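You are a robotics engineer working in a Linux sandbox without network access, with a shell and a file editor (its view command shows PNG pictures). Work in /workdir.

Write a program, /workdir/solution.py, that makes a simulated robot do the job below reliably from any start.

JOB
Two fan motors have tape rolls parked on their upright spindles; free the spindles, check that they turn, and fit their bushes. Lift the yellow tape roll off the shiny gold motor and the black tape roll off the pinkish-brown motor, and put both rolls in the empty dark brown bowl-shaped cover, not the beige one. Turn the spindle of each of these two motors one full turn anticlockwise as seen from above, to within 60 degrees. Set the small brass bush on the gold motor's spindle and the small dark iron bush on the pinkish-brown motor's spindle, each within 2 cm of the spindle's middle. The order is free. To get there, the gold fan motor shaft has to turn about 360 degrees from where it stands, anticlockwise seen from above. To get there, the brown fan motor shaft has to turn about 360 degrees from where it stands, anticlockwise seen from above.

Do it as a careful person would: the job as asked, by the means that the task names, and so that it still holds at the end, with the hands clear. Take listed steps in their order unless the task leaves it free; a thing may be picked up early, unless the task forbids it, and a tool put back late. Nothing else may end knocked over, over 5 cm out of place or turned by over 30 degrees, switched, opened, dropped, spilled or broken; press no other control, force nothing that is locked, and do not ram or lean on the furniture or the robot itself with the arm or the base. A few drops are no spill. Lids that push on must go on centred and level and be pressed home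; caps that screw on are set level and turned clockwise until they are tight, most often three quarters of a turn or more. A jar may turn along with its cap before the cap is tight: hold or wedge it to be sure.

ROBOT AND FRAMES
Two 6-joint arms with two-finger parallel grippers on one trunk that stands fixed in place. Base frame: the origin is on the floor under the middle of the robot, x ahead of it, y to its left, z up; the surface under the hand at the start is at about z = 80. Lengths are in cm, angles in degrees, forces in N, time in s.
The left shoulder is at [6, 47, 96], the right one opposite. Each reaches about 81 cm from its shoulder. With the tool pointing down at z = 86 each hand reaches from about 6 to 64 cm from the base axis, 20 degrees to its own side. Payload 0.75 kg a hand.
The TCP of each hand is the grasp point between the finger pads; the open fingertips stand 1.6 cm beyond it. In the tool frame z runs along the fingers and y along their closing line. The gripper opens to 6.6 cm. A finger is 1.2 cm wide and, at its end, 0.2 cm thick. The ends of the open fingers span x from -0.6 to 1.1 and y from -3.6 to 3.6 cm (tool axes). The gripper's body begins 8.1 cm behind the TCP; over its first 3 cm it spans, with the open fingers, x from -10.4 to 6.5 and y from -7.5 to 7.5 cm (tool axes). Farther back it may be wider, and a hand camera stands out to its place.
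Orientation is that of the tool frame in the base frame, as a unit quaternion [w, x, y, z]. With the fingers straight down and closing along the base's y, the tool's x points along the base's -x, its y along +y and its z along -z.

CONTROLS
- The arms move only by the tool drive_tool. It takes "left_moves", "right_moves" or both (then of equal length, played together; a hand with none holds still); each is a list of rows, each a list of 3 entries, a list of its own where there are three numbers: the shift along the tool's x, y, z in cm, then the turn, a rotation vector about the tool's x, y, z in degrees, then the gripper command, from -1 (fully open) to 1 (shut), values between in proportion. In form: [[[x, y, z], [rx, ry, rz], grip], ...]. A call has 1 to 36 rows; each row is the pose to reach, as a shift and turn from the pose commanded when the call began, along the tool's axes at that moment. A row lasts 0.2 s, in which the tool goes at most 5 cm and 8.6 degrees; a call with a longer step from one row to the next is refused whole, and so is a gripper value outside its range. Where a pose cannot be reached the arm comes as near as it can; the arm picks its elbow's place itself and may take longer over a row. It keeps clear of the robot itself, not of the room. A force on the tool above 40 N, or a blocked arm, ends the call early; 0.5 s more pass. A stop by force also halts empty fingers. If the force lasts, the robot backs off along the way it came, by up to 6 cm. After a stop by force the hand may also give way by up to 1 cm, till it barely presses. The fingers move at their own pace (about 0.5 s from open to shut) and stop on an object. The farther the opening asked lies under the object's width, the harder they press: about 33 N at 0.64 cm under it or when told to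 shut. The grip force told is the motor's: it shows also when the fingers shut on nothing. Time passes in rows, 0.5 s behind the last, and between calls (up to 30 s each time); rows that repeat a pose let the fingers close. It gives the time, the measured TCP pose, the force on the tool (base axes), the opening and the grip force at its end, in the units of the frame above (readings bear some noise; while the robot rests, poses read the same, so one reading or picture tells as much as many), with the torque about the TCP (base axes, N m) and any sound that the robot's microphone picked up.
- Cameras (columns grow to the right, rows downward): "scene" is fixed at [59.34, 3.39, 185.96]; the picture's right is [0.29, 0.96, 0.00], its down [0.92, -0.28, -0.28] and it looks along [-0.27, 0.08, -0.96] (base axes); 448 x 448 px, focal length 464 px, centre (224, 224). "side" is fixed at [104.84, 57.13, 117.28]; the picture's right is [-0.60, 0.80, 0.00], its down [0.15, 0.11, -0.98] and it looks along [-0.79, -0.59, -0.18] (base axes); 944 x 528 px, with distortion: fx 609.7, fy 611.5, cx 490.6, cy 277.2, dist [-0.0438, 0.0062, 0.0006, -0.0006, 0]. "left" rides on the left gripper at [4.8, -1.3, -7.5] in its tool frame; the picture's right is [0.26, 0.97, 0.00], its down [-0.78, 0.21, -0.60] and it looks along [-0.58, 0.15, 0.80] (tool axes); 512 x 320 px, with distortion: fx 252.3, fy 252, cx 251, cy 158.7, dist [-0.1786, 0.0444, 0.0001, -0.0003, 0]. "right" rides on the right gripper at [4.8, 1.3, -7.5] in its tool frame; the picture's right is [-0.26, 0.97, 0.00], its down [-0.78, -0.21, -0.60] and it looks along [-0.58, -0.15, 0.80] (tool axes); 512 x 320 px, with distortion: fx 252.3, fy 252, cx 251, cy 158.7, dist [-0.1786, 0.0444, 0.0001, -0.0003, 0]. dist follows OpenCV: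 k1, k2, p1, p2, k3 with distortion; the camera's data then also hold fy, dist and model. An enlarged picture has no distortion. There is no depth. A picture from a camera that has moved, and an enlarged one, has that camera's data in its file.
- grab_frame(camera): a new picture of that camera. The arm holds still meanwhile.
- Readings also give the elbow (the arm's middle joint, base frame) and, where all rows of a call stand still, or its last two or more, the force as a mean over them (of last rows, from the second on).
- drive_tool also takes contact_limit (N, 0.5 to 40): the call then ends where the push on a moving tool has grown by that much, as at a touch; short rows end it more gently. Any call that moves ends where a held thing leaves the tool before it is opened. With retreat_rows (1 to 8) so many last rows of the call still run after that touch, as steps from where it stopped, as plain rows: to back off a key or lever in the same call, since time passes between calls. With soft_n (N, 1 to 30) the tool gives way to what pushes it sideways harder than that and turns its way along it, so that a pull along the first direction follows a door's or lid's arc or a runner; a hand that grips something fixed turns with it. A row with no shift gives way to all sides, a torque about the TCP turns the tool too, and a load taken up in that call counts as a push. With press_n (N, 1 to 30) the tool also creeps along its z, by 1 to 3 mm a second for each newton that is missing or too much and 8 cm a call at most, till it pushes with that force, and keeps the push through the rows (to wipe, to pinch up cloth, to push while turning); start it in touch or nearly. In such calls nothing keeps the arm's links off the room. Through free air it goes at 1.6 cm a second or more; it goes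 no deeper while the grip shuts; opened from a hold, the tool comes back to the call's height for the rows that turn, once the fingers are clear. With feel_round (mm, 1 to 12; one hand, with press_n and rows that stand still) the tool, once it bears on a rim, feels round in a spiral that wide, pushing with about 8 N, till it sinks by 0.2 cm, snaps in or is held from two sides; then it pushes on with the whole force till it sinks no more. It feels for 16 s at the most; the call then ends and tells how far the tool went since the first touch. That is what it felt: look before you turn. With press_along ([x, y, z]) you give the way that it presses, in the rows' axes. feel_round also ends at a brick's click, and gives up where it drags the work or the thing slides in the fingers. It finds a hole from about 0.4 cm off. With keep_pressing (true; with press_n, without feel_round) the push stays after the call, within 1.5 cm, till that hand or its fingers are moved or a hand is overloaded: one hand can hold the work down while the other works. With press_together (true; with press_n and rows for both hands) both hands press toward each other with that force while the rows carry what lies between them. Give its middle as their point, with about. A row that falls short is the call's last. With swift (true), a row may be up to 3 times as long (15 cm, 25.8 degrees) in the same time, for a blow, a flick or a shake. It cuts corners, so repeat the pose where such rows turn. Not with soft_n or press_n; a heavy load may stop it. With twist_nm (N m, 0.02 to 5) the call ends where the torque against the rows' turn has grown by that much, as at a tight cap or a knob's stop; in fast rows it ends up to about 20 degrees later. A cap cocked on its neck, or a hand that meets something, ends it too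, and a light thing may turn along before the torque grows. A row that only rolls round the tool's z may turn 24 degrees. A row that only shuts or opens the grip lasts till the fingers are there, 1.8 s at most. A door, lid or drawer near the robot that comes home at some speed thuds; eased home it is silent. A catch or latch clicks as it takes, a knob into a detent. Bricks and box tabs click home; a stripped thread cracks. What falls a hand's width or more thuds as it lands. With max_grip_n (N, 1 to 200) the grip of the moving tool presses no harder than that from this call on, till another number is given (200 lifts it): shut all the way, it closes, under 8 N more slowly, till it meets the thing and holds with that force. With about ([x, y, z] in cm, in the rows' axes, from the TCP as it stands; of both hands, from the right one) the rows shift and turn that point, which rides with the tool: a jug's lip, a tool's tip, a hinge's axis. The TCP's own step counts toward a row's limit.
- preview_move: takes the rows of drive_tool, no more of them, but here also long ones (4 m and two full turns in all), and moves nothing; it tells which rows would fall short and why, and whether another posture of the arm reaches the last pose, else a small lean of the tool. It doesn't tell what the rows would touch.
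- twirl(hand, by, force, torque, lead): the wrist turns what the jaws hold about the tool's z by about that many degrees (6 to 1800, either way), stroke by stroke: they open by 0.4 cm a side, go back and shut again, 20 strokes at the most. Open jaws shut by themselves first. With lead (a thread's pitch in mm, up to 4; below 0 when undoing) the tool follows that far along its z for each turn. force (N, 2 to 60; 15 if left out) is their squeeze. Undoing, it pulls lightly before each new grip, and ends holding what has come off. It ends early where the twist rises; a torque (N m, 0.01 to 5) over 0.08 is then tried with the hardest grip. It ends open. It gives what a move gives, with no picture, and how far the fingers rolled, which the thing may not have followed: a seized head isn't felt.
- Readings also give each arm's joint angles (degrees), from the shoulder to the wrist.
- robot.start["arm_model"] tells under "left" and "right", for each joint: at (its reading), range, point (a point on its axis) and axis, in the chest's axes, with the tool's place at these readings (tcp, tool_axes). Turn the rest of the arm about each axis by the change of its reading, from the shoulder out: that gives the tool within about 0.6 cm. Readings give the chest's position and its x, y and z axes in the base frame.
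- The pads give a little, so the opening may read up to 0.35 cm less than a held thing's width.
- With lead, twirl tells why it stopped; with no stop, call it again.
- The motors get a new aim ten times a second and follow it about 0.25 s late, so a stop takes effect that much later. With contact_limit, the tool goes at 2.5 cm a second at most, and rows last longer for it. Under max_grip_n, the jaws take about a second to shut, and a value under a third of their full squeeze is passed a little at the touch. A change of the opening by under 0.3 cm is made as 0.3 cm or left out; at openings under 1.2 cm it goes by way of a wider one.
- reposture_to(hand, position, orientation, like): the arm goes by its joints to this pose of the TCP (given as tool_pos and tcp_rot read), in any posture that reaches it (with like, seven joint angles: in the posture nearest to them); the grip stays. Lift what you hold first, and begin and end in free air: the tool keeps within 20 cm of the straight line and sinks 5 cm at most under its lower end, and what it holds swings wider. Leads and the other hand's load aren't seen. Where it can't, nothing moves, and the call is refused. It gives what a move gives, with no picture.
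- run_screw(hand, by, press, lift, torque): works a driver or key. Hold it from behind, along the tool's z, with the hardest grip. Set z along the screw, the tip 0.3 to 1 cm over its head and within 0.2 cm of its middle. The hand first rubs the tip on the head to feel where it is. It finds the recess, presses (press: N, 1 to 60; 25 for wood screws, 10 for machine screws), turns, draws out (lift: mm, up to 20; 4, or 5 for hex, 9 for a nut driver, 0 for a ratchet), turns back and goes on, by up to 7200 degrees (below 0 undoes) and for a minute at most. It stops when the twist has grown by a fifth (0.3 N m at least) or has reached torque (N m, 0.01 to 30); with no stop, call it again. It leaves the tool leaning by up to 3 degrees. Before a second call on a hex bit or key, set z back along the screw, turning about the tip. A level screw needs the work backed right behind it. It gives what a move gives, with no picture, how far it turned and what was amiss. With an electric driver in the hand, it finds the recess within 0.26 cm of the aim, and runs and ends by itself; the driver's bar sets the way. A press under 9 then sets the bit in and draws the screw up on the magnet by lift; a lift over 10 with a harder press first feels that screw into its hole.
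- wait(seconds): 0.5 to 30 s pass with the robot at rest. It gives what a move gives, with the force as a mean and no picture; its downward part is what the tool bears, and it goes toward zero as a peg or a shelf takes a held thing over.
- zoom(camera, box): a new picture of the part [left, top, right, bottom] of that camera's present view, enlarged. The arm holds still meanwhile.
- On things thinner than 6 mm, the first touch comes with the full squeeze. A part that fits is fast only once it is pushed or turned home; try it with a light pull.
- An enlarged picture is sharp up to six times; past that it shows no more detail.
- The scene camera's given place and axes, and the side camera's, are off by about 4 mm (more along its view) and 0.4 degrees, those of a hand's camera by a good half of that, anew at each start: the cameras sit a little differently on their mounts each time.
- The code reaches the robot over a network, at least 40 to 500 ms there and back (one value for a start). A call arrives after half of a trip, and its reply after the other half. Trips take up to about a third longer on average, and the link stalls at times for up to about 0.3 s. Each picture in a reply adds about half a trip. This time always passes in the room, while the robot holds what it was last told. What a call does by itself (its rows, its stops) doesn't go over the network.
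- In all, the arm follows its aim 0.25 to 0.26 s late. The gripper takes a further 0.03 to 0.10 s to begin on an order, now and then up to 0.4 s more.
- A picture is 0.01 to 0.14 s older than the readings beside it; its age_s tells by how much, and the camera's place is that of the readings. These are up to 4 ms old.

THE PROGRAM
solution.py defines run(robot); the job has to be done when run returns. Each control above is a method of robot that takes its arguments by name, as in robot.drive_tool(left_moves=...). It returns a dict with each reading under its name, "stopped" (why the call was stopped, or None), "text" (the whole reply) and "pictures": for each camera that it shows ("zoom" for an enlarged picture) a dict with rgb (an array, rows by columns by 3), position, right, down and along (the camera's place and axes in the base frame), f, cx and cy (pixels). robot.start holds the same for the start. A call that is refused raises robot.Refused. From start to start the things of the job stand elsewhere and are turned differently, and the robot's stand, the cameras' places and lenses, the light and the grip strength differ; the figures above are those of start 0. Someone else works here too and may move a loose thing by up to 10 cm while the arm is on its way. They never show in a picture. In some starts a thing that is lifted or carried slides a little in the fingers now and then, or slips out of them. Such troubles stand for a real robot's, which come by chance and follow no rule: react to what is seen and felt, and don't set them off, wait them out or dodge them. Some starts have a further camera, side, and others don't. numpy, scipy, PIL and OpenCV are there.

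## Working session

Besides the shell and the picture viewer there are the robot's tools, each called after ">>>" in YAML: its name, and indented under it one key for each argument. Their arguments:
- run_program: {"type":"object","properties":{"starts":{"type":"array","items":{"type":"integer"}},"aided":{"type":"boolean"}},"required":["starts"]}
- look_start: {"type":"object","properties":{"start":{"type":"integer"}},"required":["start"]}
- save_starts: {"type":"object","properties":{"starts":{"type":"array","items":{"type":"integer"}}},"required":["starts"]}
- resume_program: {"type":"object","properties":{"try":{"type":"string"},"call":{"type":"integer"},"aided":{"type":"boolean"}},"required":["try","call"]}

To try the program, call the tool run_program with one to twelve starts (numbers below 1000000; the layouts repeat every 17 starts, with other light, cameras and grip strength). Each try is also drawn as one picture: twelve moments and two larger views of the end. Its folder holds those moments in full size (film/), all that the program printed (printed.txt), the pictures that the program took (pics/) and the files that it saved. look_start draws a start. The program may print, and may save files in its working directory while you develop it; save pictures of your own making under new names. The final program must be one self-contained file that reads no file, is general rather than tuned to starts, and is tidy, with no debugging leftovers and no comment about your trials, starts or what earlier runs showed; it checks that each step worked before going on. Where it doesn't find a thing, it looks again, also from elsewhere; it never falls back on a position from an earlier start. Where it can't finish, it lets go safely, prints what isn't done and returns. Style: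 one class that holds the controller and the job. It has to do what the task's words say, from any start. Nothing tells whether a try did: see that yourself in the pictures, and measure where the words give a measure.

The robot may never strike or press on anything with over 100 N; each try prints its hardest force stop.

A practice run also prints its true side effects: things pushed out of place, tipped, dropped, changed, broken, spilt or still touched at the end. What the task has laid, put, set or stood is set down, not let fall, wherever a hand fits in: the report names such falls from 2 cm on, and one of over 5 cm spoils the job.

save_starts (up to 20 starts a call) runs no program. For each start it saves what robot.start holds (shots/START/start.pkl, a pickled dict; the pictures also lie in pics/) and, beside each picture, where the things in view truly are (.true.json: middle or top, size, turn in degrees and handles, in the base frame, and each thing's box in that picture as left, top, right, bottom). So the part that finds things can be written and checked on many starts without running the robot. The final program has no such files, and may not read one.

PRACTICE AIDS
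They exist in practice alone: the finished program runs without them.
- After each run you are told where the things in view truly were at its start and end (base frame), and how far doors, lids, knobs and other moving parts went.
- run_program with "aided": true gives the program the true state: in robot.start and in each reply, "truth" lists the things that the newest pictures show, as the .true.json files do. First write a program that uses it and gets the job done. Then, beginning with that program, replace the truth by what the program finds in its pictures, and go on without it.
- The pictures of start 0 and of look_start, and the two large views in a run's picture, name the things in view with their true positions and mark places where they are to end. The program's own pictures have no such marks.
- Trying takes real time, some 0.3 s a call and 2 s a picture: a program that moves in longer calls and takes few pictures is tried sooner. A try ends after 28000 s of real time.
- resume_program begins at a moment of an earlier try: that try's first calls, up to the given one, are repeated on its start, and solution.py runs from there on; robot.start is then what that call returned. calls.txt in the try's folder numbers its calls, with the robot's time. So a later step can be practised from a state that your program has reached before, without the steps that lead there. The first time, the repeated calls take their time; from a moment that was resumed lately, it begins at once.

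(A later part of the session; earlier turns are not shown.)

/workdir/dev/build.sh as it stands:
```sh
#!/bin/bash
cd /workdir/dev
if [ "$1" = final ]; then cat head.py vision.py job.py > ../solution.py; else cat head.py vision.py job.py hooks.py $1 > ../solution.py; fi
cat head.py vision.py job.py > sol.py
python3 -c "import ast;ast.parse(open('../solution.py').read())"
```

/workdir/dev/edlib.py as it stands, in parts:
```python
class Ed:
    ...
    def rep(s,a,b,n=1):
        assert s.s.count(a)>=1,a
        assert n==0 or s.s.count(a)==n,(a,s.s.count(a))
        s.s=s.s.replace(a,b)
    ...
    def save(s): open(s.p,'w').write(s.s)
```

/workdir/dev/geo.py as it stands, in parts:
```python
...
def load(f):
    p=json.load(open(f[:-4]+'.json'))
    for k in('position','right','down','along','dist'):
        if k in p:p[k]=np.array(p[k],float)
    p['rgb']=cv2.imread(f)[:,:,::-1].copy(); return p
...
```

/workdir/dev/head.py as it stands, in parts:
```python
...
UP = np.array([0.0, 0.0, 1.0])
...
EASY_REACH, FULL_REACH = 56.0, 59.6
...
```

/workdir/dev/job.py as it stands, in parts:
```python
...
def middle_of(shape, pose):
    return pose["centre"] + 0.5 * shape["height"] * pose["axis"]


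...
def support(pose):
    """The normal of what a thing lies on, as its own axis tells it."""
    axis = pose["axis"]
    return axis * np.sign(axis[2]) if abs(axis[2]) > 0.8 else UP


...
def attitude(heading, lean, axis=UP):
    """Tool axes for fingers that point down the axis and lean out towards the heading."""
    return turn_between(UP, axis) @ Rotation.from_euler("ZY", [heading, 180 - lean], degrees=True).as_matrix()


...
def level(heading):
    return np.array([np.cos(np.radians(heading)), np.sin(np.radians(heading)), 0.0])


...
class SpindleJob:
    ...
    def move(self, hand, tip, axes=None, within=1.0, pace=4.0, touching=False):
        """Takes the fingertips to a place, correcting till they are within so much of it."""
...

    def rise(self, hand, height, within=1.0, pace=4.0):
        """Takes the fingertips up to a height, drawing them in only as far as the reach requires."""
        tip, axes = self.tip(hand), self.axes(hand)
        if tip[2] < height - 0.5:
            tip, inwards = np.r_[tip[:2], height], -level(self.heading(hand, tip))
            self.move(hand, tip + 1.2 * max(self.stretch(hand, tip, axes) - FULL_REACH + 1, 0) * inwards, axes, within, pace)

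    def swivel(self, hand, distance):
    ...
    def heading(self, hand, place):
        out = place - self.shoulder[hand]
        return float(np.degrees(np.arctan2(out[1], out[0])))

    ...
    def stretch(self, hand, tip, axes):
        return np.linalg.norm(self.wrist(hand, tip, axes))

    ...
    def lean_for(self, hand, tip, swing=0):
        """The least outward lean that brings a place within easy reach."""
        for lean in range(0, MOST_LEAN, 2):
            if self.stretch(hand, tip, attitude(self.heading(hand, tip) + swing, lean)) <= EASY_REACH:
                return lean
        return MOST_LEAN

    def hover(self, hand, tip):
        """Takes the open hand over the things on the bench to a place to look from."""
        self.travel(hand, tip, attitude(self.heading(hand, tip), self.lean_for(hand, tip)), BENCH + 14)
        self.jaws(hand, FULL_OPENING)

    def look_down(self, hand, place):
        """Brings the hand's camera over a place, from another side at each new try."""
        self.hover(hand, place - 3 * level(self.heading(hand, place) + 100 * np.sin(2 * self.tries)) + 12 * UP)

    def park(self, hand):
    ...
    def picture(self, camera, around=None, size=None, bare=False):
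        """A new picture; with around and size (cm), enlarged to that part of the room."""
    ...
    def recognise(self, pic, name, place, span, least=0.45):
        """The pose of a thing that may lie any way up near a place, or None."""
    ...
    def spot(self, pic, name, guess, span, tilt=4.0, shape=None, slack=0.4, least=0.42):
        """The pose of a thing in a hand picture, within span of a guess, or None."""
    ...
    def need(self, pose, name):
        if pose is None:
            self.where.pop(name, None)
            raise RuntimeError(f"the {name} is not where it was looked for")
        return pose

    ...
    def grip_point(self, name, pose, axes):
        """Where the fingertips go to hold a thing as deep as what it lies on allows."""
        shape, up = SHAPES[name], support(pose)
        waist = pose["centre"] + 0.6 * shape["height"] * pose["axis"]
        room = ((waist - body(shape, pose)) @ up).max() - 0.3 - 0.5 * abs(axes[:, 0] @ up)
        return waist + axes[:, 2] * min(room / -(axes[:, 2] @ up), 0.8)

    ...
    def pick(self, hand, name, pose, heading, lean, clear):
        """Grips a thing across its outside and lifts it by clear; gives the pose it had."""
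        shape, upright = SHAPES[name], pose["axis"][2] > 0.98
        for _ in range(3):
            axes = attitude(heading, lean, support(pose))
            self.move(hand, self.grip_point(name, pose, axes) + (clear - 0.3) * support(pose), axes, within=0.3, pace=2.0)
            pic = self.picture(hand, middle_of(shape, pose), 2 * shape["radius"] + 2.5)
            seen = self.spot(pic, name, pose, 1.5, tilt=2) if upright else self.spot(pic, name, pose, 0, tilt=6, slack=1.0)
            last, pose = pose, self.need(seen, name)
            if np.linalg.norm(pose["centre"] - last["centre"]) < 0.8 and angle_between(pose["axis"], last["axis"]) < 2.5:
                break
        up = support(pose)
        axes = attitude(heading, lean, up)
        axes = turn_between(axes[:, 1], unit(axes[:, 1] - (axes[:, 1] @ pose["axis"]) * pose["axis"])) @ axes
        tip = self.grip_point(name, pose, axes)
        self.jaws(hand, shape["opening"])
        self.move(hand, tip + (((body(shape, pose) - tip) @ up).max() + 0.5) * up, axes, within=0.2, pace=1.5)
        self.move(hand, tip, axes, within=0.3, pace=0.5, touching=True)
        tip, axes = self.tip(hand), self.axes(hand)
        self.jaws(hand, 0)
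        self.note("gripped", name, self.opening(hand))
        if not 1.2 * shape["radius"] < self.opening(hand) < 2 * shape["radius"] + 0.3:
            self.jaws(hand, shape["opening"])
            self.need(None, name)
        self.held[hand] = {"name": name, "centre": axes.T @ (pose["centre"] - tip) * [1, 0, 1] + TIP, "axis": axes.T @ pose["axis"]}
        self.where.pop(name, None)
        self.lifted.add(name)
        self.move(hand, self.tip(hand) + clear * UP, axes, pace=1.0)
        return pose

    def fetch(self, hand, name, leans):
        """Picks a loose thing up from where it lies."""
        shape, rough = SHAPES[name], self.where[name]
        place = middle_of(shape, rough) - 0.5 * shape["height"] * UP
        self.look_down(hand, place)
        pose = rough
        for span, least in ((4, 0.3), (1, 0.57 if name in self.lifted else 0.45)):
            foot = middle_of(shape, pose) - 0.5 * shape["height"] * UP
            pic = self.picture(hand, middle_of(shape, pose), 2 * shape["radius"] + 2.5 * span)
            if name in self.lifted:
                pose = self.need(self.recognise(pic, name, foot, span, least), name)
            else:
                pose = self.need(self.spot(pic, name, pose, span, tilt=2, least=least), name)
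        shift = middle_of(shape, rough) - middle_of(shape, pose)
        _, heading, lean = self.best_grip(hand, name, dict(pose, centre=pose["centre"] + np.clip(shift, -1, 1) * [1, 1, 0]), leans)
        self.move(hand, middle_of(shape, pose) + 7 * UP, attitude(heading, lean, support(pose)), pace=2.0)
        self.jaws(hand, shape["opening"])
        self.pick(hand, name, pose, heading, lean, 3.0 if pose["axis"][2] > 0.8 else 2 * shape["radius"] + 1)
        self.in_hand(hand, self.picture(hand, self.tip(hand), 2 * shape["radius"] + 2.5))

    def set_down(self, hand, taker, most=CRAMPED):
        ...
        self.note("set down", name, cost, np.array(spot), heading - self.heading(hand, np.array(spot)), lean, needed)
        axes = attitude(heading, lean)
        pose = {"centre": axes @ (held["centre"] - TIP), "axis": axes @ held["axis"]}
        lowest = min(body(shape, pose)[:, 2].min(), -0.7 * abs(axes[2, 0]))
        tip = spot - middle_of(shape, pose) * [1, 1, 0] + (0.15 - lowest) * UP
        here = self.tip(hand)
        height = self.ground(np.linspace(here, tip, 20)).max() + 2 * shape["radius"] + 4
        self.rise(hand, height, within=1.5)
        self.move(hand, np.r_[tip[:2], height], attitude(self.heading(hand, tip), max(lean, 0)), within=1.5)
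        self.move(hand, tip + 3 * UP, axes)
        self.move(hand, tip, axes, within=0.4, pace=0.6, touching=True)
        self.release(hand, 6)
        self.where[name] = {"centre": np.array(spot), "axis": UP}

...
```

```bash
cd /workdir; cat > /tmp/a.py <<'E'
import pickle,sys,numpy as np
np.set_printoptions(precision=1,suppress=True)
L=pickle.load(open(sys.argv[1]+'/log.pkl','rb'))
a,b=int(sys.argv[2]),int(sys.argv[3])
for e in L:
    if e['kind']=='move' and a<=e['n']<=b:
        st=e['st']; h='left' if ('left_moves' in e['args'] or e['args'].get('hand')=='left') else 'right'
        t=[l for l in st['text'].split('\n') if 'reach' in l or 'short' in l]
        print(e['n'],e['control'],h,len(e['args'].get(h+'_moves',[])),st[h+'_tool_pos'],st[h+'_joint angles'],t)
E
python3 /tmp/a.py runs/026_start47 225 262; echo; python3 /tmp/a.py runs/026_start51 318 346; sed -n '/DROP/,$p' runs/026_start47/notes.txt | grep -v "spot\|survey\|offset\|in hand" | head -50 | cut -c1-200; python3 - <<'E'
import pickle
s=pickle.load(open('/workdir/shots/0/start.pkl','rb'))
print(s['arm_model'])
E
```

```text
227 drive_tool left 15 [38.99, 23.16, 95.46] [36.8, 10.6, 0.0, 96.8, -2.0, 70.6, 1.8] []
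228 drive_tool left 1 [38.93, 23.17, 93.03] [36.8, 12.0, 0.0, 99.7, -2.0, 66.3, 1.7] []
231 drive_tool left 10 [39.08, 18.48, 89.25] [46.5, 29.1, 0.0, 82.4, -12.7, 81.3, -34.0] []
232 drive_tool left 1 [39.09, 18.47, 89.25] [46.5, 29.3, 0.0, 82.2, -12.8, 81.6, -34.4] []
233 drive_tool left 3 [39.07, 18.62, 85.7] [46.3, 32.2, 0.0, 84.7, -12.8, 76.6, -33.3] []
235 drive_tool left 3 [39.0, 18.47, 83.03] [46.8, 34.0, 0.0, 87.0, -13.8, 71.5, -31.4] []
236 drive_tool left 5 [38.87, 18.44, 81.6] [46.9, 35.4, 0.0, 87.7, -13.9, 69.5, -30.7] []
237 drive_tool left 1 [38.85, 18.46, 81.55] [47.0, 35.4, 0.0, 87.8, -14.0, 69.4, -30.6] []
238 drive_tool left 7 [38.76, 18.45, 85.37] [47.0, 31.7, 0.0, 86.1, -13.4, 75.0, -32.1] []
240 drive_tool left 2 [38.75, 18.35, 88.5] [47.0, 29.3, 0.0, 83.6, -13.0, 79.9, -33.2] []
241 drive_tool left 13 [28.86, 21.95, 89.13] [47.7, -9.7, 0.0, 147.5, -5.5, 1.9, 0.9] ["left hand out of reach, approached as far as the arm can: row 12 (row 12: the arm can't take that pose from this posture; short by 0.6 cm and 4.0 degrees)"]
242 drive_tool left 2 [28.59, 21.87, 94.95] [48.2, -20.1, 0.0, 143.4, -1.1, 14.5, -3.3] []
243 drive_tool left 8 [27.95, 22.62, 96.95] [49.2, -5.0, 0.0, 113.5, -2.1, 68.6, 2.8] []
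244 drive_tool left 14 [24.39, 54.1, 112.24] [-21.1, -30.1, 0.0, 106.0, 0.0, 102.6, -1.3] []
245 reposture_to left 0 [24.89, 53.92, 112.3] [-20.2, -28.1, 0.0, 104.7, 0.1, 103.9, -0.2] []
247 drive_tool left 16 [28.11, 23.81, 89.36] [47.9, -13.6, 0.0, 150.7, -42.7, 3.7, 44.4] ["left hand out of reach, approached as far as the arm can: row 14 (row 14: the arm can't take that pose from this posture; short by 0.5 cm and 1.0 degrees)"]
248 drive_tool left 2 [27.7, 23.69, 94.06] [48.8, -22.5, 0.0, 146.4, -10.0, 16.1, 11.6] []
249 drive_tool left 8 [27.44, 24.44, 96.13] [47.8, -6.7, 0.0, 117.0, -2.3, 68.1, 2.4] []
250 drive_tool left 13 [24.9, 53.86, 112.46] [-18.4, -29.3, 0.0, 105.2, -1.6, 102.7, 1.2] []
251 reposture_to left 0 [24.91, 53.86, 112.33] [-19.7, -28.1, 0.0, 104.5, -0.3, 104.1, 0.3] []
252 drive_tool left 16 [28.21, 23.77, 89.9] [48.2, -14.6, 0.0, 150.9, -53.3, 3.8, 56.6] ["left hand out of reach, approached as far as the arm can: row 14 (row 14: the arm can't take that pose from this posture; short by 0.7 cm and 1.0 degrees)"]
253 drive_tool left 2 [27.91, 23.55, 94.92] [49.1, -23.4, 0.0, 145.7, -12.3, 16.7, 14.9] []
254 drive_tool left 8 [27.5, 24.51, 96.12] [47.3, -6.5, 0.0, 116.8, -1.8, 68.4, 0.9] []
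255 drive_tool left 13 [25.31, 53.86, 112.55] [-17.6, -28.9, 0.0, 104.7, -2.1, 102.3, 1.0] []
256 reposture_to left 0 [24.93, 53.84, 112.27] [-19.6, -28.1, 0.0, 104.6, -0.3, 104.0, 0.2] []
257 drive_tool left 17 [28.35, 21.25, 89.56] [50.0, -10.2, 0.0, 147.4, -46.9, 2.2, 49.5] ["left hand out of reach, approached as far as the arm can: row 15 (row 15: the arm can't take that pose from this posture; short by 0.8 cm and 2.0 degrees)"]
258 drive_tool left 2 [28.09, 20.72, 94.84] [51.1, -18.8, 0.0, 142.5, -7.9, 14.3, 10.1] []
259 drive_tool left 8 [27.79, 21.95, 96.53] [50.7, -3.4, 0.0, 112.5, -3.1, 68.9, 3.0] []
260 drive_tool left 14 [24.77, 53.58, 112.52] [-18.4, -29.9, 0.0, 105.4, -1.0, 102.7, 1.5] []
261 reposture_to left 0 [24.92, 53.87, 112.26] [-19.5, -28.3, 0.0, 104.8, -0.4, 103.8, 0.5] []
262 drive_tool left 17 [34.05, 24.28, 89.4] [40.2, -6.3, 0.0, 143.3, -41.1, 3.3, 43.6] ["left hand out of reach, approached as far as the arm can: row 15 (row 15: the arm can't take that pose from this posture; short by 0.7 cm and 1.0 degrees)"]

319 drive_tool right 14 [32.8, -17.35, 88.99] [58.4, 27.8, 0.0, 88.8, -21.4, 85.2, -42.3] []
320 drive_tool right 1 [32.72, -17.34, 88.93] [58.5, 28.0, 0.0, 88.7, -21.5, 85.3, -42.3] []
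321 drive_tool right 3 [32.83, -17.39, 85.76] [58.3, 31.0, 0.0, 90.4, -21.7, 81.1, -41.0] []
323 drive_tool right 3 [32.84, -17.75, 83.2] [58.5, 32.8, 0.0, 93.0, -23.1, 76.3, -38.0] []
324 drive_tool right 4 [32.89, -17.78, 81.79] [58.5, 34.4, 0.0, 93.5, -23.5, 74.5, -37.0] []
325 drive_tool right 1 [32.9, -17.84, 81.69] [58.5, 34.5, 0.0, 93.5, -23.6, 74.5, -36.8] []
326 drive_tool right 7 [32.87, -17.88, 85.49] [58.5, 30.7, 0.0, 91.9, -23.0, 80.0, -39.4] []
328 drive_tool right 2 [32.93, -17.79, 88.27] [58.5, 28.1, 0.0, 90.2, -22.8, 83.9, -41.1] []
329 drive_tool right 18 [32.1, -21.73, 89.11] [44.1, -5.4, 0.0, 144.3, 3.4, -1.5, -3.8] []
330 drive_tool right 6 [32.04, -21.79, 89.03] [44.1, -5.4, 0.0, 144.5, 4.7, -1.7, -4.2] ["right hand out of reach, approached as far as the arm can: row 1 (row 1: the arm can't take that pose from this posture; short by 0.8 cm and 2.0 degrees)"]
331 drive_tool right 2 [31.84, -21.93, 89.41] [44.2, -6.6, 0.0, 144.5, 5.6, -0.1, -5.5] ["right hand out of reach, approached as far as the arm can: row 1 (row 1: the arm can't take that pose from this posture; short by 3.0 cm and 1.0 degrees)"]
332 drive_tool right 2 [32.13, -21.96, 95.48] [43.9, -16.3, 0.0, 139.9, -1.2, 12.2, 1.7] []
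333 drive_tool right 9 [31.0, -22.29, 96.97] [44.3, 0.6, 0.0, 106.9, 0.8, 71.7, -0.7] []
334 drive_tool right 9 [27.44, -39.38, 113.1] [18.8, -24.2, 0.0, 100.2, 0.8, 102.6, -1.5] []
335 reposture_to right 0 [27.83, -39.13, 112.49] [19.9, -22.6, 0.0, 100.1, -0.1, 102.6, -0.3] []
336 drive_tool right 15 [28.71, -12.62, 87.61] [56.6, 4.9, 0.0, 133.7, -2.1, 1.3, 1.8] []
337 drive_tool right 6 [28.69, -12.54, 87.4] [56.6, 5.3, 0.0, 133.7, -1.2, 0.9, 0.9] ["right hand out of reach, approached as far as the arm can: row 1 (row 1: the arm can't take that pose from this posture; short by 1.3 cm and 3.0 degrees)"]
338 drive_tool right 2 [28.86, -12.43, 92.52] [56.5, -2.1, 0.0, 130.1, 0.2, 11.6, -0.8] []
339 drive_tool right 9 [28.06, -13.28, 96.18] [56.8, 11.1, 0.0, 94.7, -0.1, 74.8, 0.3] []
340 drive_tool right 12 [27.56, -39.11, 112.82] [19.5, -23.6, 0.0, 100.3, 0.6, 102.4, -0.7] []
341 reposture_to right 0 [27.81, -39.09, 112.45] [19.7, -22.6, 0.0, 100.2, 0.3, 102.6, -0.2] []
342 drive_tool right 13 [28.81, -21.76, 88.1] [47.8, -7.3, 0.0, 148.3, -2.9, -1.8, 2.9] []
343 drive_tool right 6 [28.65, -21.67, 87.74] [47.7, -6.7, 0.0, 148.4, -20.6, -2.2, 19.6] ["right hand out of reach, approached as far as the arm can: row 2 (row 2: the arm can't take that pose from this posture; short by 0.7 cm and 6.0 degrees)"]
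344 drive_tool right 2 [28.56, -21.77, 88.0] [47.7, -7.5, 0.0, 148.4, -33.2, -1.6, 31.8] ["right hand out of reach, approached as far as the arm can: row 1 (row 1: the arm can't take that pose from this posture; short by 2.6 cm and 1.0 degrees)"]
345 drive_tool right 2 [28.58, -21.84, 88.21] [47.7, -8.0, 0.0, 148.4, -37.1, -1.1, 35.7] ["right hand out of reach, approached as far as the arm can: row 1 (row 1: the arm can't take that pose from this posture; short by 3.5 cm and 2.0 degrees)"]
346 drive_tool right 2 [28.61, -21.9, 88.48] [47.7, -8.5, 0.0, 148.4, -40.4, -0.8, 39.0] ["right hand out of reach, approached as far as the arm can: row 1 (row 1: the arm can't take that pose from this posture; short by 3.5 cm and 2.0 degrees)"]
[35 34s] DROP yellow roll 5 6
[38 39s] TROUBLE the yellow roll slipped out of the fingers
[46 52s] calibrate left [0.08 0.17 0.18] 0.85
[55 64s] gripped yellow roll 3.60
[64 80s] placed -5.02 [-1.48 -2.61 0.11] [-0.19 -0.09 -0.11] [2.3, -2.8, 4.7]
[69 86s] recognise yellow roll [34.85 2.89 82.11] [-0.22 -0.35 0.91] 0.78 230 [222 201 91.13] 73.00
[76 101s] calibrate left [0.08 0.17 0.18] 0.85
[81 107s] grip left [0.00 0.00 0.00]
[85 112s] grip left [0.00 0.00 0.00]
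[92 123s] gripped brass bush 2.33
[100 133s] DROP brass bush 1 2
[103 138s] TROUBLE the brass bush slipped out of the fingers
[112 153s] SEAT None None
[117 160s] changes [24.80 17.70 80.00] [38.60 20.10 80.00] [43.40 27.00 80.00] [21.80 30.30 80.00] [49.40 57.90 80.00]
[119 160s] recognise brass bush [38.56 20.43 80.28] [0.02 0.01 -1.00] 0.65 193 [144 138 106] 80.00
[122 160s] grip left [24.90 -30.00 42.00]
[122 160s] grip right [49.54 0.00 42.00]
[125 171s] recognise brass bush [38.83 19.27 80.51] [-0.02 -0.01 -1.00] 0.63 186 [161 141 105] 89.00
[126 171s] recognise brass bush [38.79 19.28 80.60] [-0.01 -0.00 -1.00] 0.80 187 [159 139 103] 89.00
[126 171s] grip left [24.90 -30.00 42.00]
[130 180s] TROUBLE the brass bush is not where it was looked for
[138 196s] SEAT None None
[143 203s] changes [24.80 17.70 80.00] [38.60 20.10 80.00] [43.40 27.00 80.00] [21.80 30.30 80.00] [49.40 57.90 80.00]
[145 203s] recognise brass bush [38.58 20.37 80.41] [0.01 -0.00 -1.00] 0.65 193 [145 139 106] 80.00
[148 203s] grip left [25.89 -30.00 42.00]
[148 203s] grip right [52.14 0.00 42.00]
[151 214s] recognise brass bush [39.10 19.23 80.63] [-0.02 -0.00 -1.00] 0.62 188 [169 147 110] 89.00
[152 214s] recognise brass bush [39.10 19.22 80.62] [-0.01 -0.01 -1.00] 0.80 188 [155 136 101] 89.00
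[152 214s] grip left [25.04 30.00 42.00]
[156 222s] TROUBLE the brass bush is not where it was looked for
[164 238s] SEAT None None
[169 246s] changes [24.80 17.70 80.00] [38.60 20.10 80.00] [43.40 27.00 80.00] [22.10 30.30 80.00] [49.40 57.90 80.00]
[171 246s] recognise brass bush [38.55 20.44 80.25] [0.01 0.01 -1.00] 0.65 193 [144 138 105] 80.00
[173 246s] recognise brass bush [22.67 28.63 80.67] [-0.09 -0.91 -0.40] 0.56 86 [192 160 92.93] 80.00
[174 246s] grip left [25.00 30.00 42.00]
[174 246s] grip right [53.10 0.00 42.00]
[177 256s] recognise brass bush [39.21 19.25 80.35] [-0.01 -0.01 -1.00] 0.64 188 [179 158 120] 89.00
[178 256s] recognise brass bush [39.11 19.34 80.62] [-0.01 0.00 -1.00] 0.83 190 [162 141 107] 89.00
[178 256s] grip left [25.31 -30.00 42.00]
[182 264s] TROUBLE the brass bush is not where it was looked for
[190 280s] SEAT None None
[195 288s] changes [24.80 17.70 80.00] [38.60 20.10 80.00] [43.40 27.30 80.00] [22.10 30.30 80.00] [49.40 57.90 80.00]
[197 288s] recognise brass bush [38.56 20.43 80.28] [0.02 0.01 -1.00] 0.65 193 [145 138 105] 80.00
[199 288s] recognise brass bush [22.43 28.87 80.28] [-0.04 -0.89 -0.46] 0.57 87 [194 162 90.60] 80.00
[200 288s] grip left [26.23 -30.00 36.00]
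[200 288s] grip right [50.80 0.00 42.00]
[203 299s] recognise brass bush [38.82 19.27 80.53] [-0.02 0.00 -1.00] 0.63 187 [147 129 95.33] 89.00
[204 299s] recognise brass bush [38.79 19.27 80.59] [-0.01 0.00 -1.00] 0.80 187 [157 137 102] 89.00
[204 299s] grip left [25.09 -30.00 42.00]
[208 307s] TROUBLE the brass bush is not where it was looked for
{'left': {'at': [49.97, 7.28, 0.0, 68.75, -0.05, 104.52, 49.93], 'range': [[-175.0, 175.0], [-104.0, 70.0], [0.0, 0.0], [2.0, 178.0], [-175.0, 175.0], [-105.0, 126.0], [-175.0, 175.0]], 'point': [[6.0, 47.0, -4.8], [6.0, 47.0, 0.0], [6.0, 47.0, 0.0], [12.25, 39.57, 29.0], [24.73, 24.7, 33.83], [30.97, 17.27, 36.24], [30.91, 17.36, 25.77]], 'axis': [[0.0, 0.0, -1.0], [0.7657, 0.6432, 0.0], [0.0, 0.0, 0.0], [0.7657, 0.6432, 0.0], [-0.6242, 0.7431, -0.2413], [0.7656, 0.6434, 0.0008], [0.0057, -0.008, 1.0]], 'slides': [False, False, False, False, False, False, False], 'tcp': [30.87, 17.43, 16.27], 'tool_axes': [[-1.0, -0.0004, 0.0049], [-0.0004, 1.0, 0.008], [-0.0049, 0.008, -1.0]]}, 'right': {'at': [60.92, 25.07, 0.0, 42.54, 0.07, 113.22, 60.82], 'range': [[-175.0, 175.0], [-104.0, 70.0], [0.0, 0.0], [2.0, 178.0], [-175.0, 175.0], [-105.0, 126.0], [-175.0, 175.0]], 'point': [[6.0, -47.0, -4.81], [6.0, -47.0, 0.0], [6.0, -47.0, 0.0], [14.8, -31.18, 24.65], [23.79, -15.01, 32.27], [28.28, -6.93, 36.07], [28.2, -7.06, 25.6]], 'axis': [[0.0, 0.0, 1.0], [-0.874, 0.486, 0.0], [0.0, 0.0, 0.0], [-0.874, 0.486, 0.0], [0.4494, 0.8081, 0.3808], [-0.8742, 0.4856, 0.0011], [-0.0081, -0.0122, -0.9999]], 'slides': [False, False, False, False, False, False, False], 'tcp': [28.13, -7.18, 16.1], 'tool_axes': [[-1.0, -0.0014, 0.0073], [-0.0015, 0.9999, -0.0122], [-0.0073, -0.0122, -0.9999]]}}
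```

```bash
cd /workdir; cat dev/fv.py | head -50; cat > /tmp/b.py <<'E'
import pickle,sys,numpy as np
np.set_printoptions(precision=2,suppress=True)
L=pickle.load(open(sys.argv[1]+'/log.pkl','rb'))
a,b=int(sys.argv[2]),int(sys.argv[3])
for e in L:
    if e['kind']=='fit' and e['n'] and a<=e['n']<=b:
        r=e['result']; print(e['n'],e['guess'][0],e['guess'][1],'->',r and (r['centre'],r['axis'],round(r['match'],2),round(r['in_view'],2),r['points']))
E
python3 /tmp/b.py runs/026_start47 129 131;python3 /tmp/b.py runs/026_start47 155 157; python3 /tmp/b.py runs/026_start47 181 183;  python3 dev/fv.py /tmp/v.png 2 640 026_start47:130,156,182,208
```

```text
"""fv.py out cols W run:n ... : logged pictures with their fits drawn"""
import sys,pickle,cv2,numpy as np
sys.path.insert(0,'/workdir/dev');import sol,glob
out,cols,W=sys.argv[1],int(sys.argv[2]),int(sys.argv[3]);ims=[];C={}
for a in sys.argv[4:]:
    r,ns=a.split(':');r=glob.glob('/workdir/runs/'+r+'*')[0] if '_' not in r else '/workdir/runs/'+r
    if r not in C: C[r]=pickle.load(open(r+'/log.pkl','rb'))
    for n in map(int,ns.split(',')):
        p=[e for e in C[r] if e['kind']=='pic' and e['n']<=n][-1];n=p['n'];p=p['pic'];k=W/p['rgb'].shape[1]
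        im=cv2.resize(p['rgb'][:,:,::-1],None,fx=k,fy=k,interpolation=cv2.INTER_CUBIC);best={}
        for e in C[r]:
            if e['kind']=='fit' and e['n']==n and e['result']:
                key=e['shape']['radius']
                if key not in best or e['result']['match']>best[key]['result']['match']: best[key]=e
        for i,e in enumerate(best.values()):
            f=e['result'];uv=sol.project(p,sol.outline(e['shape'],f['centre'],f['axis'],p['position'])[0])*k;col=[(0,255,0),(0,255,255),(255,255,0)][i%3]
            for u in uv[np.isfinite(uv).all(1)]: cv2.circle(im,(int(u[0]),int(u[1])),1,col,-1)
            cv2.putText(im,'r%.1f m%.2f v%.2f'%(e['shape']['radius'],f['match'],f['in_view']),(3,32+16*i),0,.5,col)
        cv2.putText(im,'%s %d'%(r.split('/')[-1],n),(3,14),0,.5,(0,255,0));ims.append(im)
H=max(i.shape[0] for i in ims);ims=[np.pad(i,((0,H-i.shape[0]),(0,W-i.shape[1]),(0,0))) for i in ims]
while len(ims)%cols: ims.append(np.zeros_like(ims[0]))
cv2.imwrite(out,np.vstack([np.hstack(ims[i:i+cols]) for i in range(0,len(ims),cols)]))
130 [38.8  19.28 81.3 ] [-0.01 -0.   -1.  ] -> (array([39. , 18.6, 81.4]), array([-0.17,  0.06, -0.98]), 0.17, 1.0, 133)
156 [39.1  19.22 81.32] [-0.01 -0.01 -1.  ] -> (array([39.96, 18.9 , 80.09]), array([-0.04,  0.21, -0.98]), 0.23, 1.0, 215)
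182 [39.11 19.34 81.32] [-0.01  0.   -1.  ] -> (array([39.83, 18.2 , 80.9 ]), array([-0.08,  0.08, -0.99]), 0.16, 1.0, 132)
```

```bash
cd /workdir; for s in 49 53; do echo "=== $s"; sed -n '/DROP/,$p' runs/026_start$s/notes.txt | grep -v "spot\|survey\|offset\|in hand" | tail -70 | cut -c1-200; done
```

```text
=== 49
[115 132s] changes [30.20 6.30 80.00] [65.90 33.30 83.20]
[117 132s] recognise brass bush [66.25 32.88 83.53] [-0.61 -0.31 -0.73] 0.71 226 [57.36 44.85 28.00] 64.00
[117 132s] grip left [37.45 39.79 18.00]
[117 132s] grip right [416 -25.99 24.00]
[119 137s] recognise brass bush [66.33 33.11 84.22] [-0.62 -0.29 -0.73] 0.61 133 [100 83.63 58.02] 81.00
[120 137s] recognise brass bush [66.31 33.12 84.23] [-0.62 -0.29 -0.73] 0.69 120 [108 90.08 61.82] 81.00
[120 137s] grip left [30.48 38.16 24.00]
[131 151s] gripped brass bush 2.80
[133 153s] set down brass bush 20.43 [32.90 20.60 80.00] 60.00 -30 -115.05
[139 166s] grip left [0.27 0.00 4.00]
[142 170s] recognise brass bush [32.50 20.38 80.94] [-0.96 -0.20 -0.21] 0.65 77 [123 109 79.46] 81.00
[143 170s] recognise brass bush [32.37 20.40 81.42] [-0.95 -0.22 -0.21] 0.75 120 [119 106 76.66] 81.00
[143 170s] grip left [9.81 56.43 42.00]
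[147 178s] TROUBLE the brass bush is not where it was looked for
[155 192s] SEAT None None
[160 198s] changes [30.20 6.30 80.00] [32.00 19.50 80.00] [74.90 39.30 80.00] [72.20 31.50 80.00] [74.90 12.00 80.00]
[162 198s] recognise brass bush [32.01 20.27 80.06] [-0.94 -0.26 -0.23] 0.72 141 [108 80.20 52.58] 64.00
[165 198s] grip left [14.15 60.23 36.00]
[165 198s] grip right [82.32 -53.12 42.00]
[168 206s] recognise brass bush [32.24 20.60 81.27] [-0.95 -0.22 -0.21] 0.61 118 [121 108 78.21] 81.00
[169 206s] recognise brass bush [32.24 20.56 81.41] [-0.95 -0.22 -0.21] 0.76 118 [121 108 78.42] 81.00
[169 206s] grip left [10.89 57.80 42.00]
[173 213s] TROUBLE the brass bush is not where it was looked for
[181 227s] SEAT None None
[186 234s] changes [30.20 6.30 80.00] [32.00 19.50 80.00] [72.20 31.50 80.00] [74.90 39.30 80.00] [74.90 12.00 80.00]
[188 234s] recognise brass bush [32.00 20.27 80.04] [-0.94 -0.26 -0.23] 0.73 141 [107 80.40 52.97] 64.00
[191 234s] grip left [14.11 60.25 42.00]
[191 234s] grip right [83.24 -53.10 42.00]
[194 241s] recognise brass bush [32.29 20.42 81.04] [-0.95 -0.22 -0.23] 0.66 77 [113 101 73.24] 81.00
[195 241s] recognise brass bush [32.20 20.46 81.39] [-0.96 -0.21 -0.19] 0.68 100 [127 114 84.43] 81.00
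[195 241s] grip left [10.46 57.06 42.00]
[199 248s] TROUBLE the brass bush is not where it was looked for
[207 262s] SEAT None None
[212 269s] changes [30.20 6.30 80.00] [32.00 19.50 80.00] [72.20 31.50 80.00] [74.90 39.30 80.00] [74.90 12.00 80.00]
[214 269s] recognise brass bush [31.99 20.28 79.97] [-0.94 -0.26 -0.23] 0.72 141 [108 80.27 52.98] 64.00
[217 269s] grip left [15.16 60.24 24.00]
[217 269s] grip right [84.62 -53.13 42.00]
[220 277s] recognise brass bush [32.65 20.36 80.89] [-0.94 -0.21 -0.28] 0.67 77 [110 98.39 71.53] 81.00
[221 277s] TROUBLE the brass bush is not where it was looked for
[228 289s] SEAT None None
[233 296s] changes [30.20 6.30 80.00] [32.00 19.50 80.00] [72.20 31.50 80.00] [74.90 39.30 80.00] [74.90 12.00 80.00]
[235 296s] recognise brass bush [32.01 20.27 80.05] [-0.94 -0.26 -0.23] 0.72 142 [106 79.95 52.52] 64.00
[238 296s] grip left [15.33 60.20 24.00]
[238 296s] grip right [84.81 -53.15 42.00]
[241 303s] recognise brass bush [32.14 20.56 81.38] [-0.97 -0.17 -0.16] 0.63 75 [118 106 77.90] 81.00
[242 303s] recognise brass bush [32.23 20.48 81.32] [-0.96 -0.21 -0.20] 0.72 76 [120 107 76.45] 81.00
[242 303s] grip left [11.45 57.31 42.00]
[246 310s] TROUBLE the brass bush is not where it was looked for
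[254 322s] calibrate right [-0.00 -0.09 -0.13] 0.83
[267 334s] gripped black roll 5.88
[274 341s] DROP black roll 1 2
[277 345s] TROUBLE the black roll slipped out of the fingers
[283 354s] changes [52.70 -12.00 88.40] [43.40 10.20 80.60]
[285 354s] recognise black roll [44.02 10.28 81.56] [0.09 0.06 0.99] 0.74 256 [58.18 56.84 56.26] 64.00
[289 360s] calibrate right [0.01 -0.10 -0.17] 0.75
[294 364s] grip right [1.07 0.00 16.00]
[298 368s] grip right [1.07 0.00 16.00]
[305 377s] gripped iron bush 2.34
[305 377s] DROP iron bush 4 5
[308 381s] TROUBLE the iron bush slipped out of the fingers
[317 394s] SEAT None None
[322 400s] changes [29.00 -12.30 80.00]
[323 400s] recognise iron bush [28.35 -12.43 80.04] [-0.00 -0.00 1.00] 0.69 319 [65.02 59.02 50.65] 64.00
[323 400s] grip right [1.14 0.00 16.00]
[326 405s] recognise iron bush [28.90 -12.09 80.30] [0.04 0.03 1.00] 0.54 304 [94.30 87.31 75.64] 107.00
[327 405s] recognise iron bush [28.91 -12.16 80.75] [0.01 0.01 1.00] 0.77 305 [93.64 87.10 75.22] 107.00
[327 405s] grip right [1.07 0.00 16.00]
[337 417s] gripped iron bush 2.31
[354 434s] THREAD [-0.29 -0.01 0.35] -> [0.06 0.00 -0.93] [-17.6, -14.2, -3.8]
[360 439s] SEAT [0.06 0.03 -0.09] 0.56
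=== 53
[150 197s] recognise brass bush [40.93 18.82 80.88] [-0.01 0.01 1.00] 0.74 332 [200 174 124] 88.00
[151 197s] grip left [0.66 30.00 0.00]
[154 204s] recognise brass bush [40.38 19.08 80.62] [-0.01 0.00 1.00] 0.66 318 [206 177 122] 94.00
[155 204s] recognise brass bush [40.36 19.10 80.77] [0.00 0.00 1.00] 0.81 314 [185 160 110] 94.00
[155 204s] grip left [0.57 -30.00 0.00]
[162 215s] gripped brass bush 2.42
[167 222s] STOP stopped in row 1 (left hand): the held thing left the tool; the commanded pose is now the measured one
[167 222s] TROUBLE the brass bush slipped out of the fingers
[174 234s] SEAT None None
[179 241s] changes [45.80 23.10 80.00] [35.60 18.30 80.00]
[180 241s] recognise brass bush [45.63 22.90 81.15] [-0.12 0.00 0.99] 0.71 334 [162 142 103] 88.00
[181 241s] grip left [2.51 75.00 18.00]
[184 248s] recognise brass bush [45.10 23.22 80.96] [-0.13 -0.01 0.99] 0.62 318 [145 127 91.03] 94.00
[185 248s] recognise brass bush [45.10 23.21 80.96] [-0.11 -0.00 0.99] 0.83 313 [149 131 94.07] 94.00
[185 248s] grip left [2.89 75.00 10.00]
[192 260s] gripped brass bush 2.50
[204 276s] THREAD [-0.27 -0.00 0.54] -> [-0.02 0.00 -0.75] [-14.5, 5.0, -1.8]
[210 283s] SEAT [0.03 0.02 0.04] 0.60
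[217 293s] calibrate right [0.04 0.01 -0.01] 0.89
[227 302s] gripped black roll 5.73
[229 305s] DROP black roll 4 9
[232 310s] TROUBLE the black roll slipped out of the fingers
[238 320s] calibrate right [0.04 0.01 -0.02] 0.84
[242 325s] changes [47.90 -12.60 88.40] [43.40 0.60 80.00]
[244 325s] recognise black roll [43.72 1.07 81.27] [0.00 0.00 1.00] 0.74 262 [72.41 70.65 74.68] 89.00
[244 325s] grip right [7.96 -75.00 20.00]
[247 333s] recognise black roll [43.15 2.32 81.75] [0.05 0.01 1.00] 0.76 165 [53.95 51.22 54.10] 80.00
[248 333s] TROUBLE the black roll is not where it was looked for
[254 345s] calibrate right [0.04 0.01 -0.02] 0.84
[258 350s] changes [47.90 -12.60 88.40] [43.40 0.60 80.00] [33.20 57.90 80.00]
[260 350s] recognise black roll [43.72 1.05 81.19] [0.00 0.00 1.00] 0.74 262 [72.12 71.10 75.30] 89.00
[261 350s] grip right [8.91 -75.00 20.00]
[264 358s] recognise black roll [42.90 2.02 81.42] [0.04 -0.01 1.00] 0.71 251 [54.32 52.76 54.20] 84.00
[265 358s] recognise black roll [42.89 1.99 81.43] [0.04 -0.01 1.00] 0.84 231 [54.98 53.17 55.93] 84.00
[265 358s] grip right [8.77 -75.00 22.00]
[265 358s] TROUBLE the right hand cannot reach so far
[271 370s] calibrate right [0.04 0.01 -0.02] 0.83
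[272 370s] grip right [9.30 -75.00 24.00]
[275 373s] recognise black roll [43.16 1.97 81.33] [0.03 0.00 1.00] 0.73 258 [54.57 51.88 54.54] 77.00
[276 373s] recognise black roll [43.16 1.96 81.34] [0.03 -0.00 1.00] 0.81 258 [54.69 52.61 55.62] 77.00
[276 373s] grip right [10.89 -75.00 32.00]
[276 373s] TROUBLE the right hand cannot reach so far
[282 385s] calibrate right [0.04 0.01 -0.02] 0.85
[283 385s] grip right [8.49 -75.00 20.00]
[286 388s] recognise black roll [43.43 2.81 80.74] [-0.10 -0.13 0.99] 0.59 144 [59.00 55.91 59.47] 83.00
[287 388s] TROUBLE the black roll is not where it was looked for
[293 400s] calibrate right [0.04 0.01 -0.02] 0.83
[297 404s] changes [47.90 -12.60 88.40] [43.40 0.60 80.00] [33.20 57.90 80.00]
[299 404s] recognise black roll [43.73 1.06 81.23] [-0.00 0.00 1.00] 0.75 262 [71.64 71.20 73.97] 89.00
[300 404s] grip right [9.03 -75.00 20.00]
[303 413s] recognise black roll [43.05 1.96 81.30] [0.04 -0.01 1.00] 0.71 258 [56.75 54.34 57.95] 74.00
[304 413s] recognise black roll [43.07 1.95 81.32] [0.03 -0.00 1.00] 0.83 257 [56.43 55.25 58.65] 74.00
[304 413s] grip right [8.75 -75.00 24.00]
[304 413s] TROUBLE the right hand cannot reach so far
[312 426s] calibrate right [0.04 0.01 -0.02] 0.85
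[317 431s] grip right [0.63 -30.00 2.00]
[321 435s] grip right [0.43 0.00 2.00]
[328 445s] gripped iron bush 2.34
[328 445s] DROP iron bush 4 5
[331 449s] TROUBLE the iron bush slipped out of the fingers
[340 462s] SEAT None None
[345 469s] changes [23.30 -8.10 80.00]
[346 469s] recognise iron bush [23.78 -8.11 80.96] [0.00 0.01 1.00] 0.67 313 [89.13 81.32 72.23] 89.00
[346 469s] grip right [0.38 -15.00 2.00]
[349 475s] recognise iron bush [23.19 -6.45 80.81] [0.01 0.00 1.00] 0.63 307 [92.95 86.67 76.50] 82.00
[350 475s] recognise iron bush [23.19 -6.51 81.08] [0.01 0.01 1.00] 0.78 301 [89.87 83.96 73.61] 82.00
[350 475s] grip right [0.24 0.00 2.00]
[357 486s] gripped iron bush 2.34
[373 504s] THREAD [-0.30 0.02 0.32] -> [0.02 -0.02 -0.71] [-21.6, -16.3, -5.4]
[379 509s] SEAT [-0.00 -0.00 -0.08] 0.57
```

View /tmp/v.png

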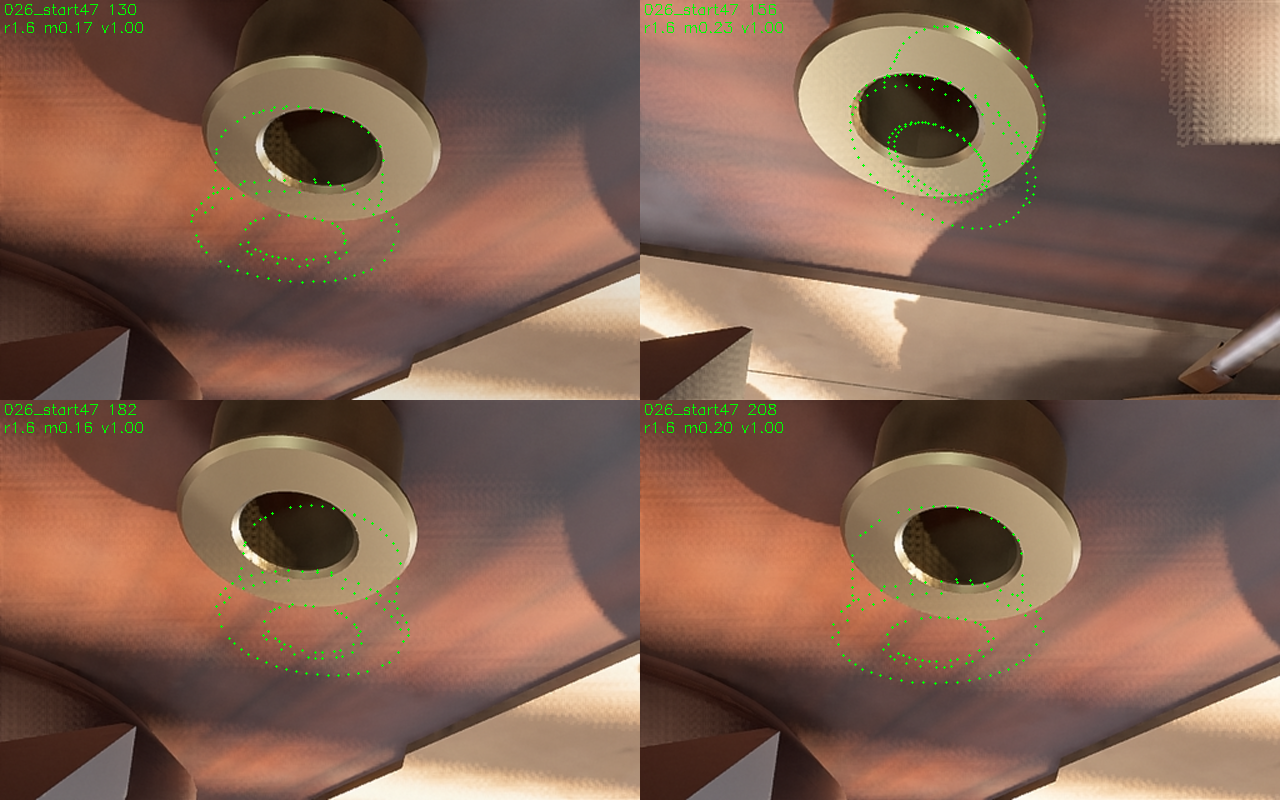

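```bash
cd /workdir; python3 /tmp/b.py runs/026_start49 146 147;python3 /tmp/b.py runs/026_start49 172 173; python3 dev/fv.py /tmp/v2.png 3 420 026_start49:147,173,199,246 026_start53:248,287
```

```text
147 [33.03 20.55 81.57] [-0.95 -0.22 -0.21] -> (array([32.06, 20.57, 82.01]), array([-0.96, -0.2 , -0.21]), 0.12, 1.0, 278)
173 [32.91 20.71 81.56] [-0.95 -0.22 -0.21] -> (array([31.95, 20.67, 81.69]), array([-0.94, -0.3 , -0.17]), 0.13, 1.0, 289)
```

View /tmp/v2.png

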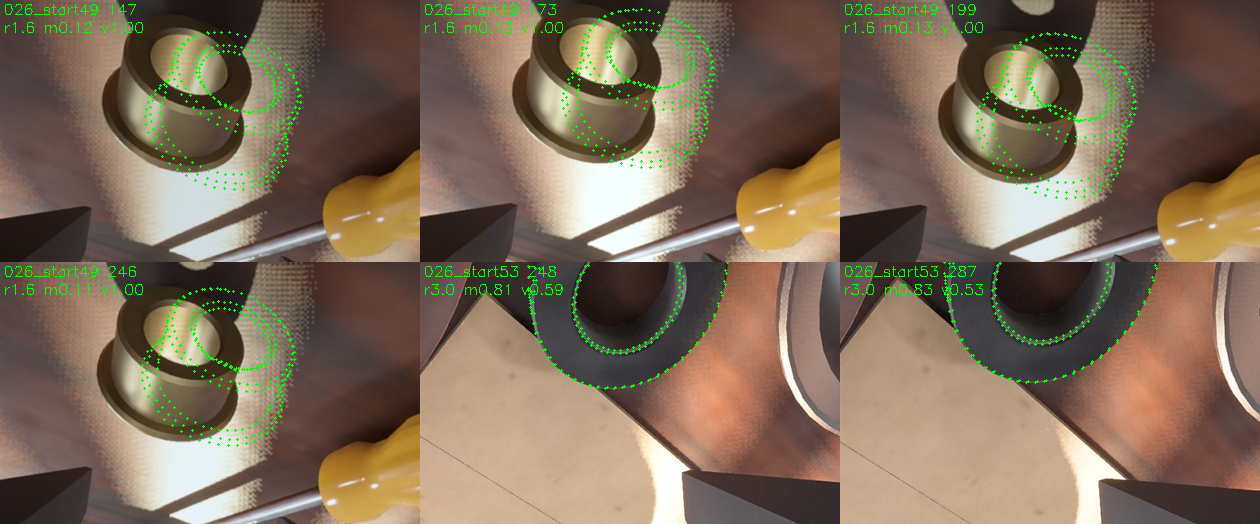

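```bash
cd /workdir; cp dev/job.py dev/job_v7.py; cat dev/edlib.py; cat > dev/e26.py <<'E'
import sys; sys.path.insert(0,'/workdir/dev')
from edlib import Ed
e=Ed('/workdir/dev/job.py')
e.rep('''    def rise(self, hand, height, within=1.0, pace=4.0):
        """Takes the fingertips up to a height, drawing them in only as far as the reach requires."""
        tip, axes = self.tip(hand), self.axes(hand)
        if tip[2] < height - 0.5:
            tip, inwards = np.r_[tip[:2], height], -level(self.heading(hand, tip))
            self.move(hand, tip + 1.2 * max(self.stretch(hand, tip, axes) - FULL_REACH + 1, 0) * inwards, axes, within, pace)
''','''    def drawn_in(self, hand, tip, axes):
        """A pose in free air, drawn in towards the shoulder as far as the reach requires."""
        beyond = max(self.stretch(hand, tip, axes) - FULL_REACH + 1, 0)
        return tip - 1.2 * beyond * level(self.heading(hand, tip)), axes

    def rise(self, hand, height, within=1.0, pace=4.0):
        tip = self.tip(hand)
        if tip[2] < height - 0.5:
            self.move(hand, *self.drawn_in(hand, np.r_[tip[:2], height], self.axes(hand)), within, pace)
''')
e.rep('''        self.hover(hand, place - 3 * level(self.heading(hand, place) + 100 * np.sin(2 * self.tries)) + 12 * UP)
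''','''        heading = self.heading(hand, place)
        tip = place - 3 * level(heading + 100 * np.sin(2 * self.tries)) + 12 * UP
        self.hover(hand, tip - 0.15 * self.lean_for(hand, tip) * level(heading))
''')
e.rep('''            self.move(hand, self.grip_point(name, pose, axes) + (clear - 0.3) * support(pose), axes, within=0.3, pace=2.0)
            pic = self.picture(hand, middle_of(shape, pose), 2 * shape["radius"] + 2.5)
            seen = self.spot(pic, name, pose, 1.5, tilt=2) if upright else self.spot(pic, name, pose, 0, tilt=6, slack=1.0)
            last, pose = pose, self.need(seen, name)
''','''            above = self.grip_point(name, pose, axes) + (clear - 0.3) * support(pose)
            self.move(hand, *self.drawn_in(hand, above, axes), within=0.3, pace=2.0)
            middle = middle_of(shape, pose)
            pic = self.picture(hand, middle, 2 * shape["radius"] + (2.5 if upright else 3.5))
            if upright:
                seen = self.spot(pic, name, pose, 1.5, tilt=2)
            else:
                seen = (self.spot(pic, name, pose, 0, tilt=6, slack=1.0, least=0.55)
                        or self.recognise(pic, name, middle - 0.6 * shape["height"] * UP, 2))
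            last, pose = pose, self.need(seen, name)
''')
e.rep('''        self.move(hand, self.tip(hand) + clear * UP, axes, pace=1.0)
        return pose
''','''        self.move(hand, *self.drawn_in(hand, self.tip(hand) + clear * UP, axes), pace=1.0)
        return pose
''')
e.rep('''        self.move(hand, middle_of(shape, pose) + 7 * UP, attitude(heading, lean, support(pose)), pace=2.0)
''','''        self.move(hand, *self.drawn_in(hand, middle_of(shape, pose) + 7 * UP, attitude(heading, lean, support(pose))), pace=2.0)
''')
e.rep('''        self.move(hand, np.r_[tip[:2], height], attitude(self.heading(hand, tip), max(lean, 0)), within=1.5)
        self.move(hand, tip + 3 * UP, axes)
''','''        above = np.r_[tip[:2], height]
        self.move(hand, above, attitude(self.heading(hand, above), self.lean_for(hand, above)), within=1.5)
        self.move(hand, *self.drawn_in(hand, tip + 3 * UP, axes))
''')
e.save()
E
python3 dev/e26.py; dev/build.sh x5.py; grep -n "drawn_in" dev/job.py
```

```text
class Ed:
    def __init__(s,p): s.p=p; s.s=open(p).read()
    def rep(s,a,b,n=1):
        assert s.s.count(a)>=1,a
        assert n==0 or s.s.count(a)==n,(a,s.s.count(a))
        s.s=s.s.replace(a,b)
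    def between(s,a,b,new):
        i=s.s.index(a);j=s.s.index(b,i);s.s=s.s[:i]+new+s.s[j:]
    def save(s): open(s.p,'w').write(s.s)
252:    def drawn_in(self, hand, tip, axes):
260:            self.move(hand, *self.drawn_in(hand, np.r_[tip[:2], height], self.axes(hand)), within, pace)
640:            self.move(hand, *self.drawn_in(hand, above, axes), within=0.3, pace=2.0)
667:        self.move(hand, *self.drawn_in(hand, self.tip(hand) + clear * UP, axes), pace=1.0)
685:        self.move(hand, *self.drawn_in(hand, middle_of(shape, pose) + 7 * UP, attitude(heading, lean, support(pose))), pace=2.0)
721:        self.move(hand, *self.drawn_in(hand, tip + 3 * UP, axes))
```

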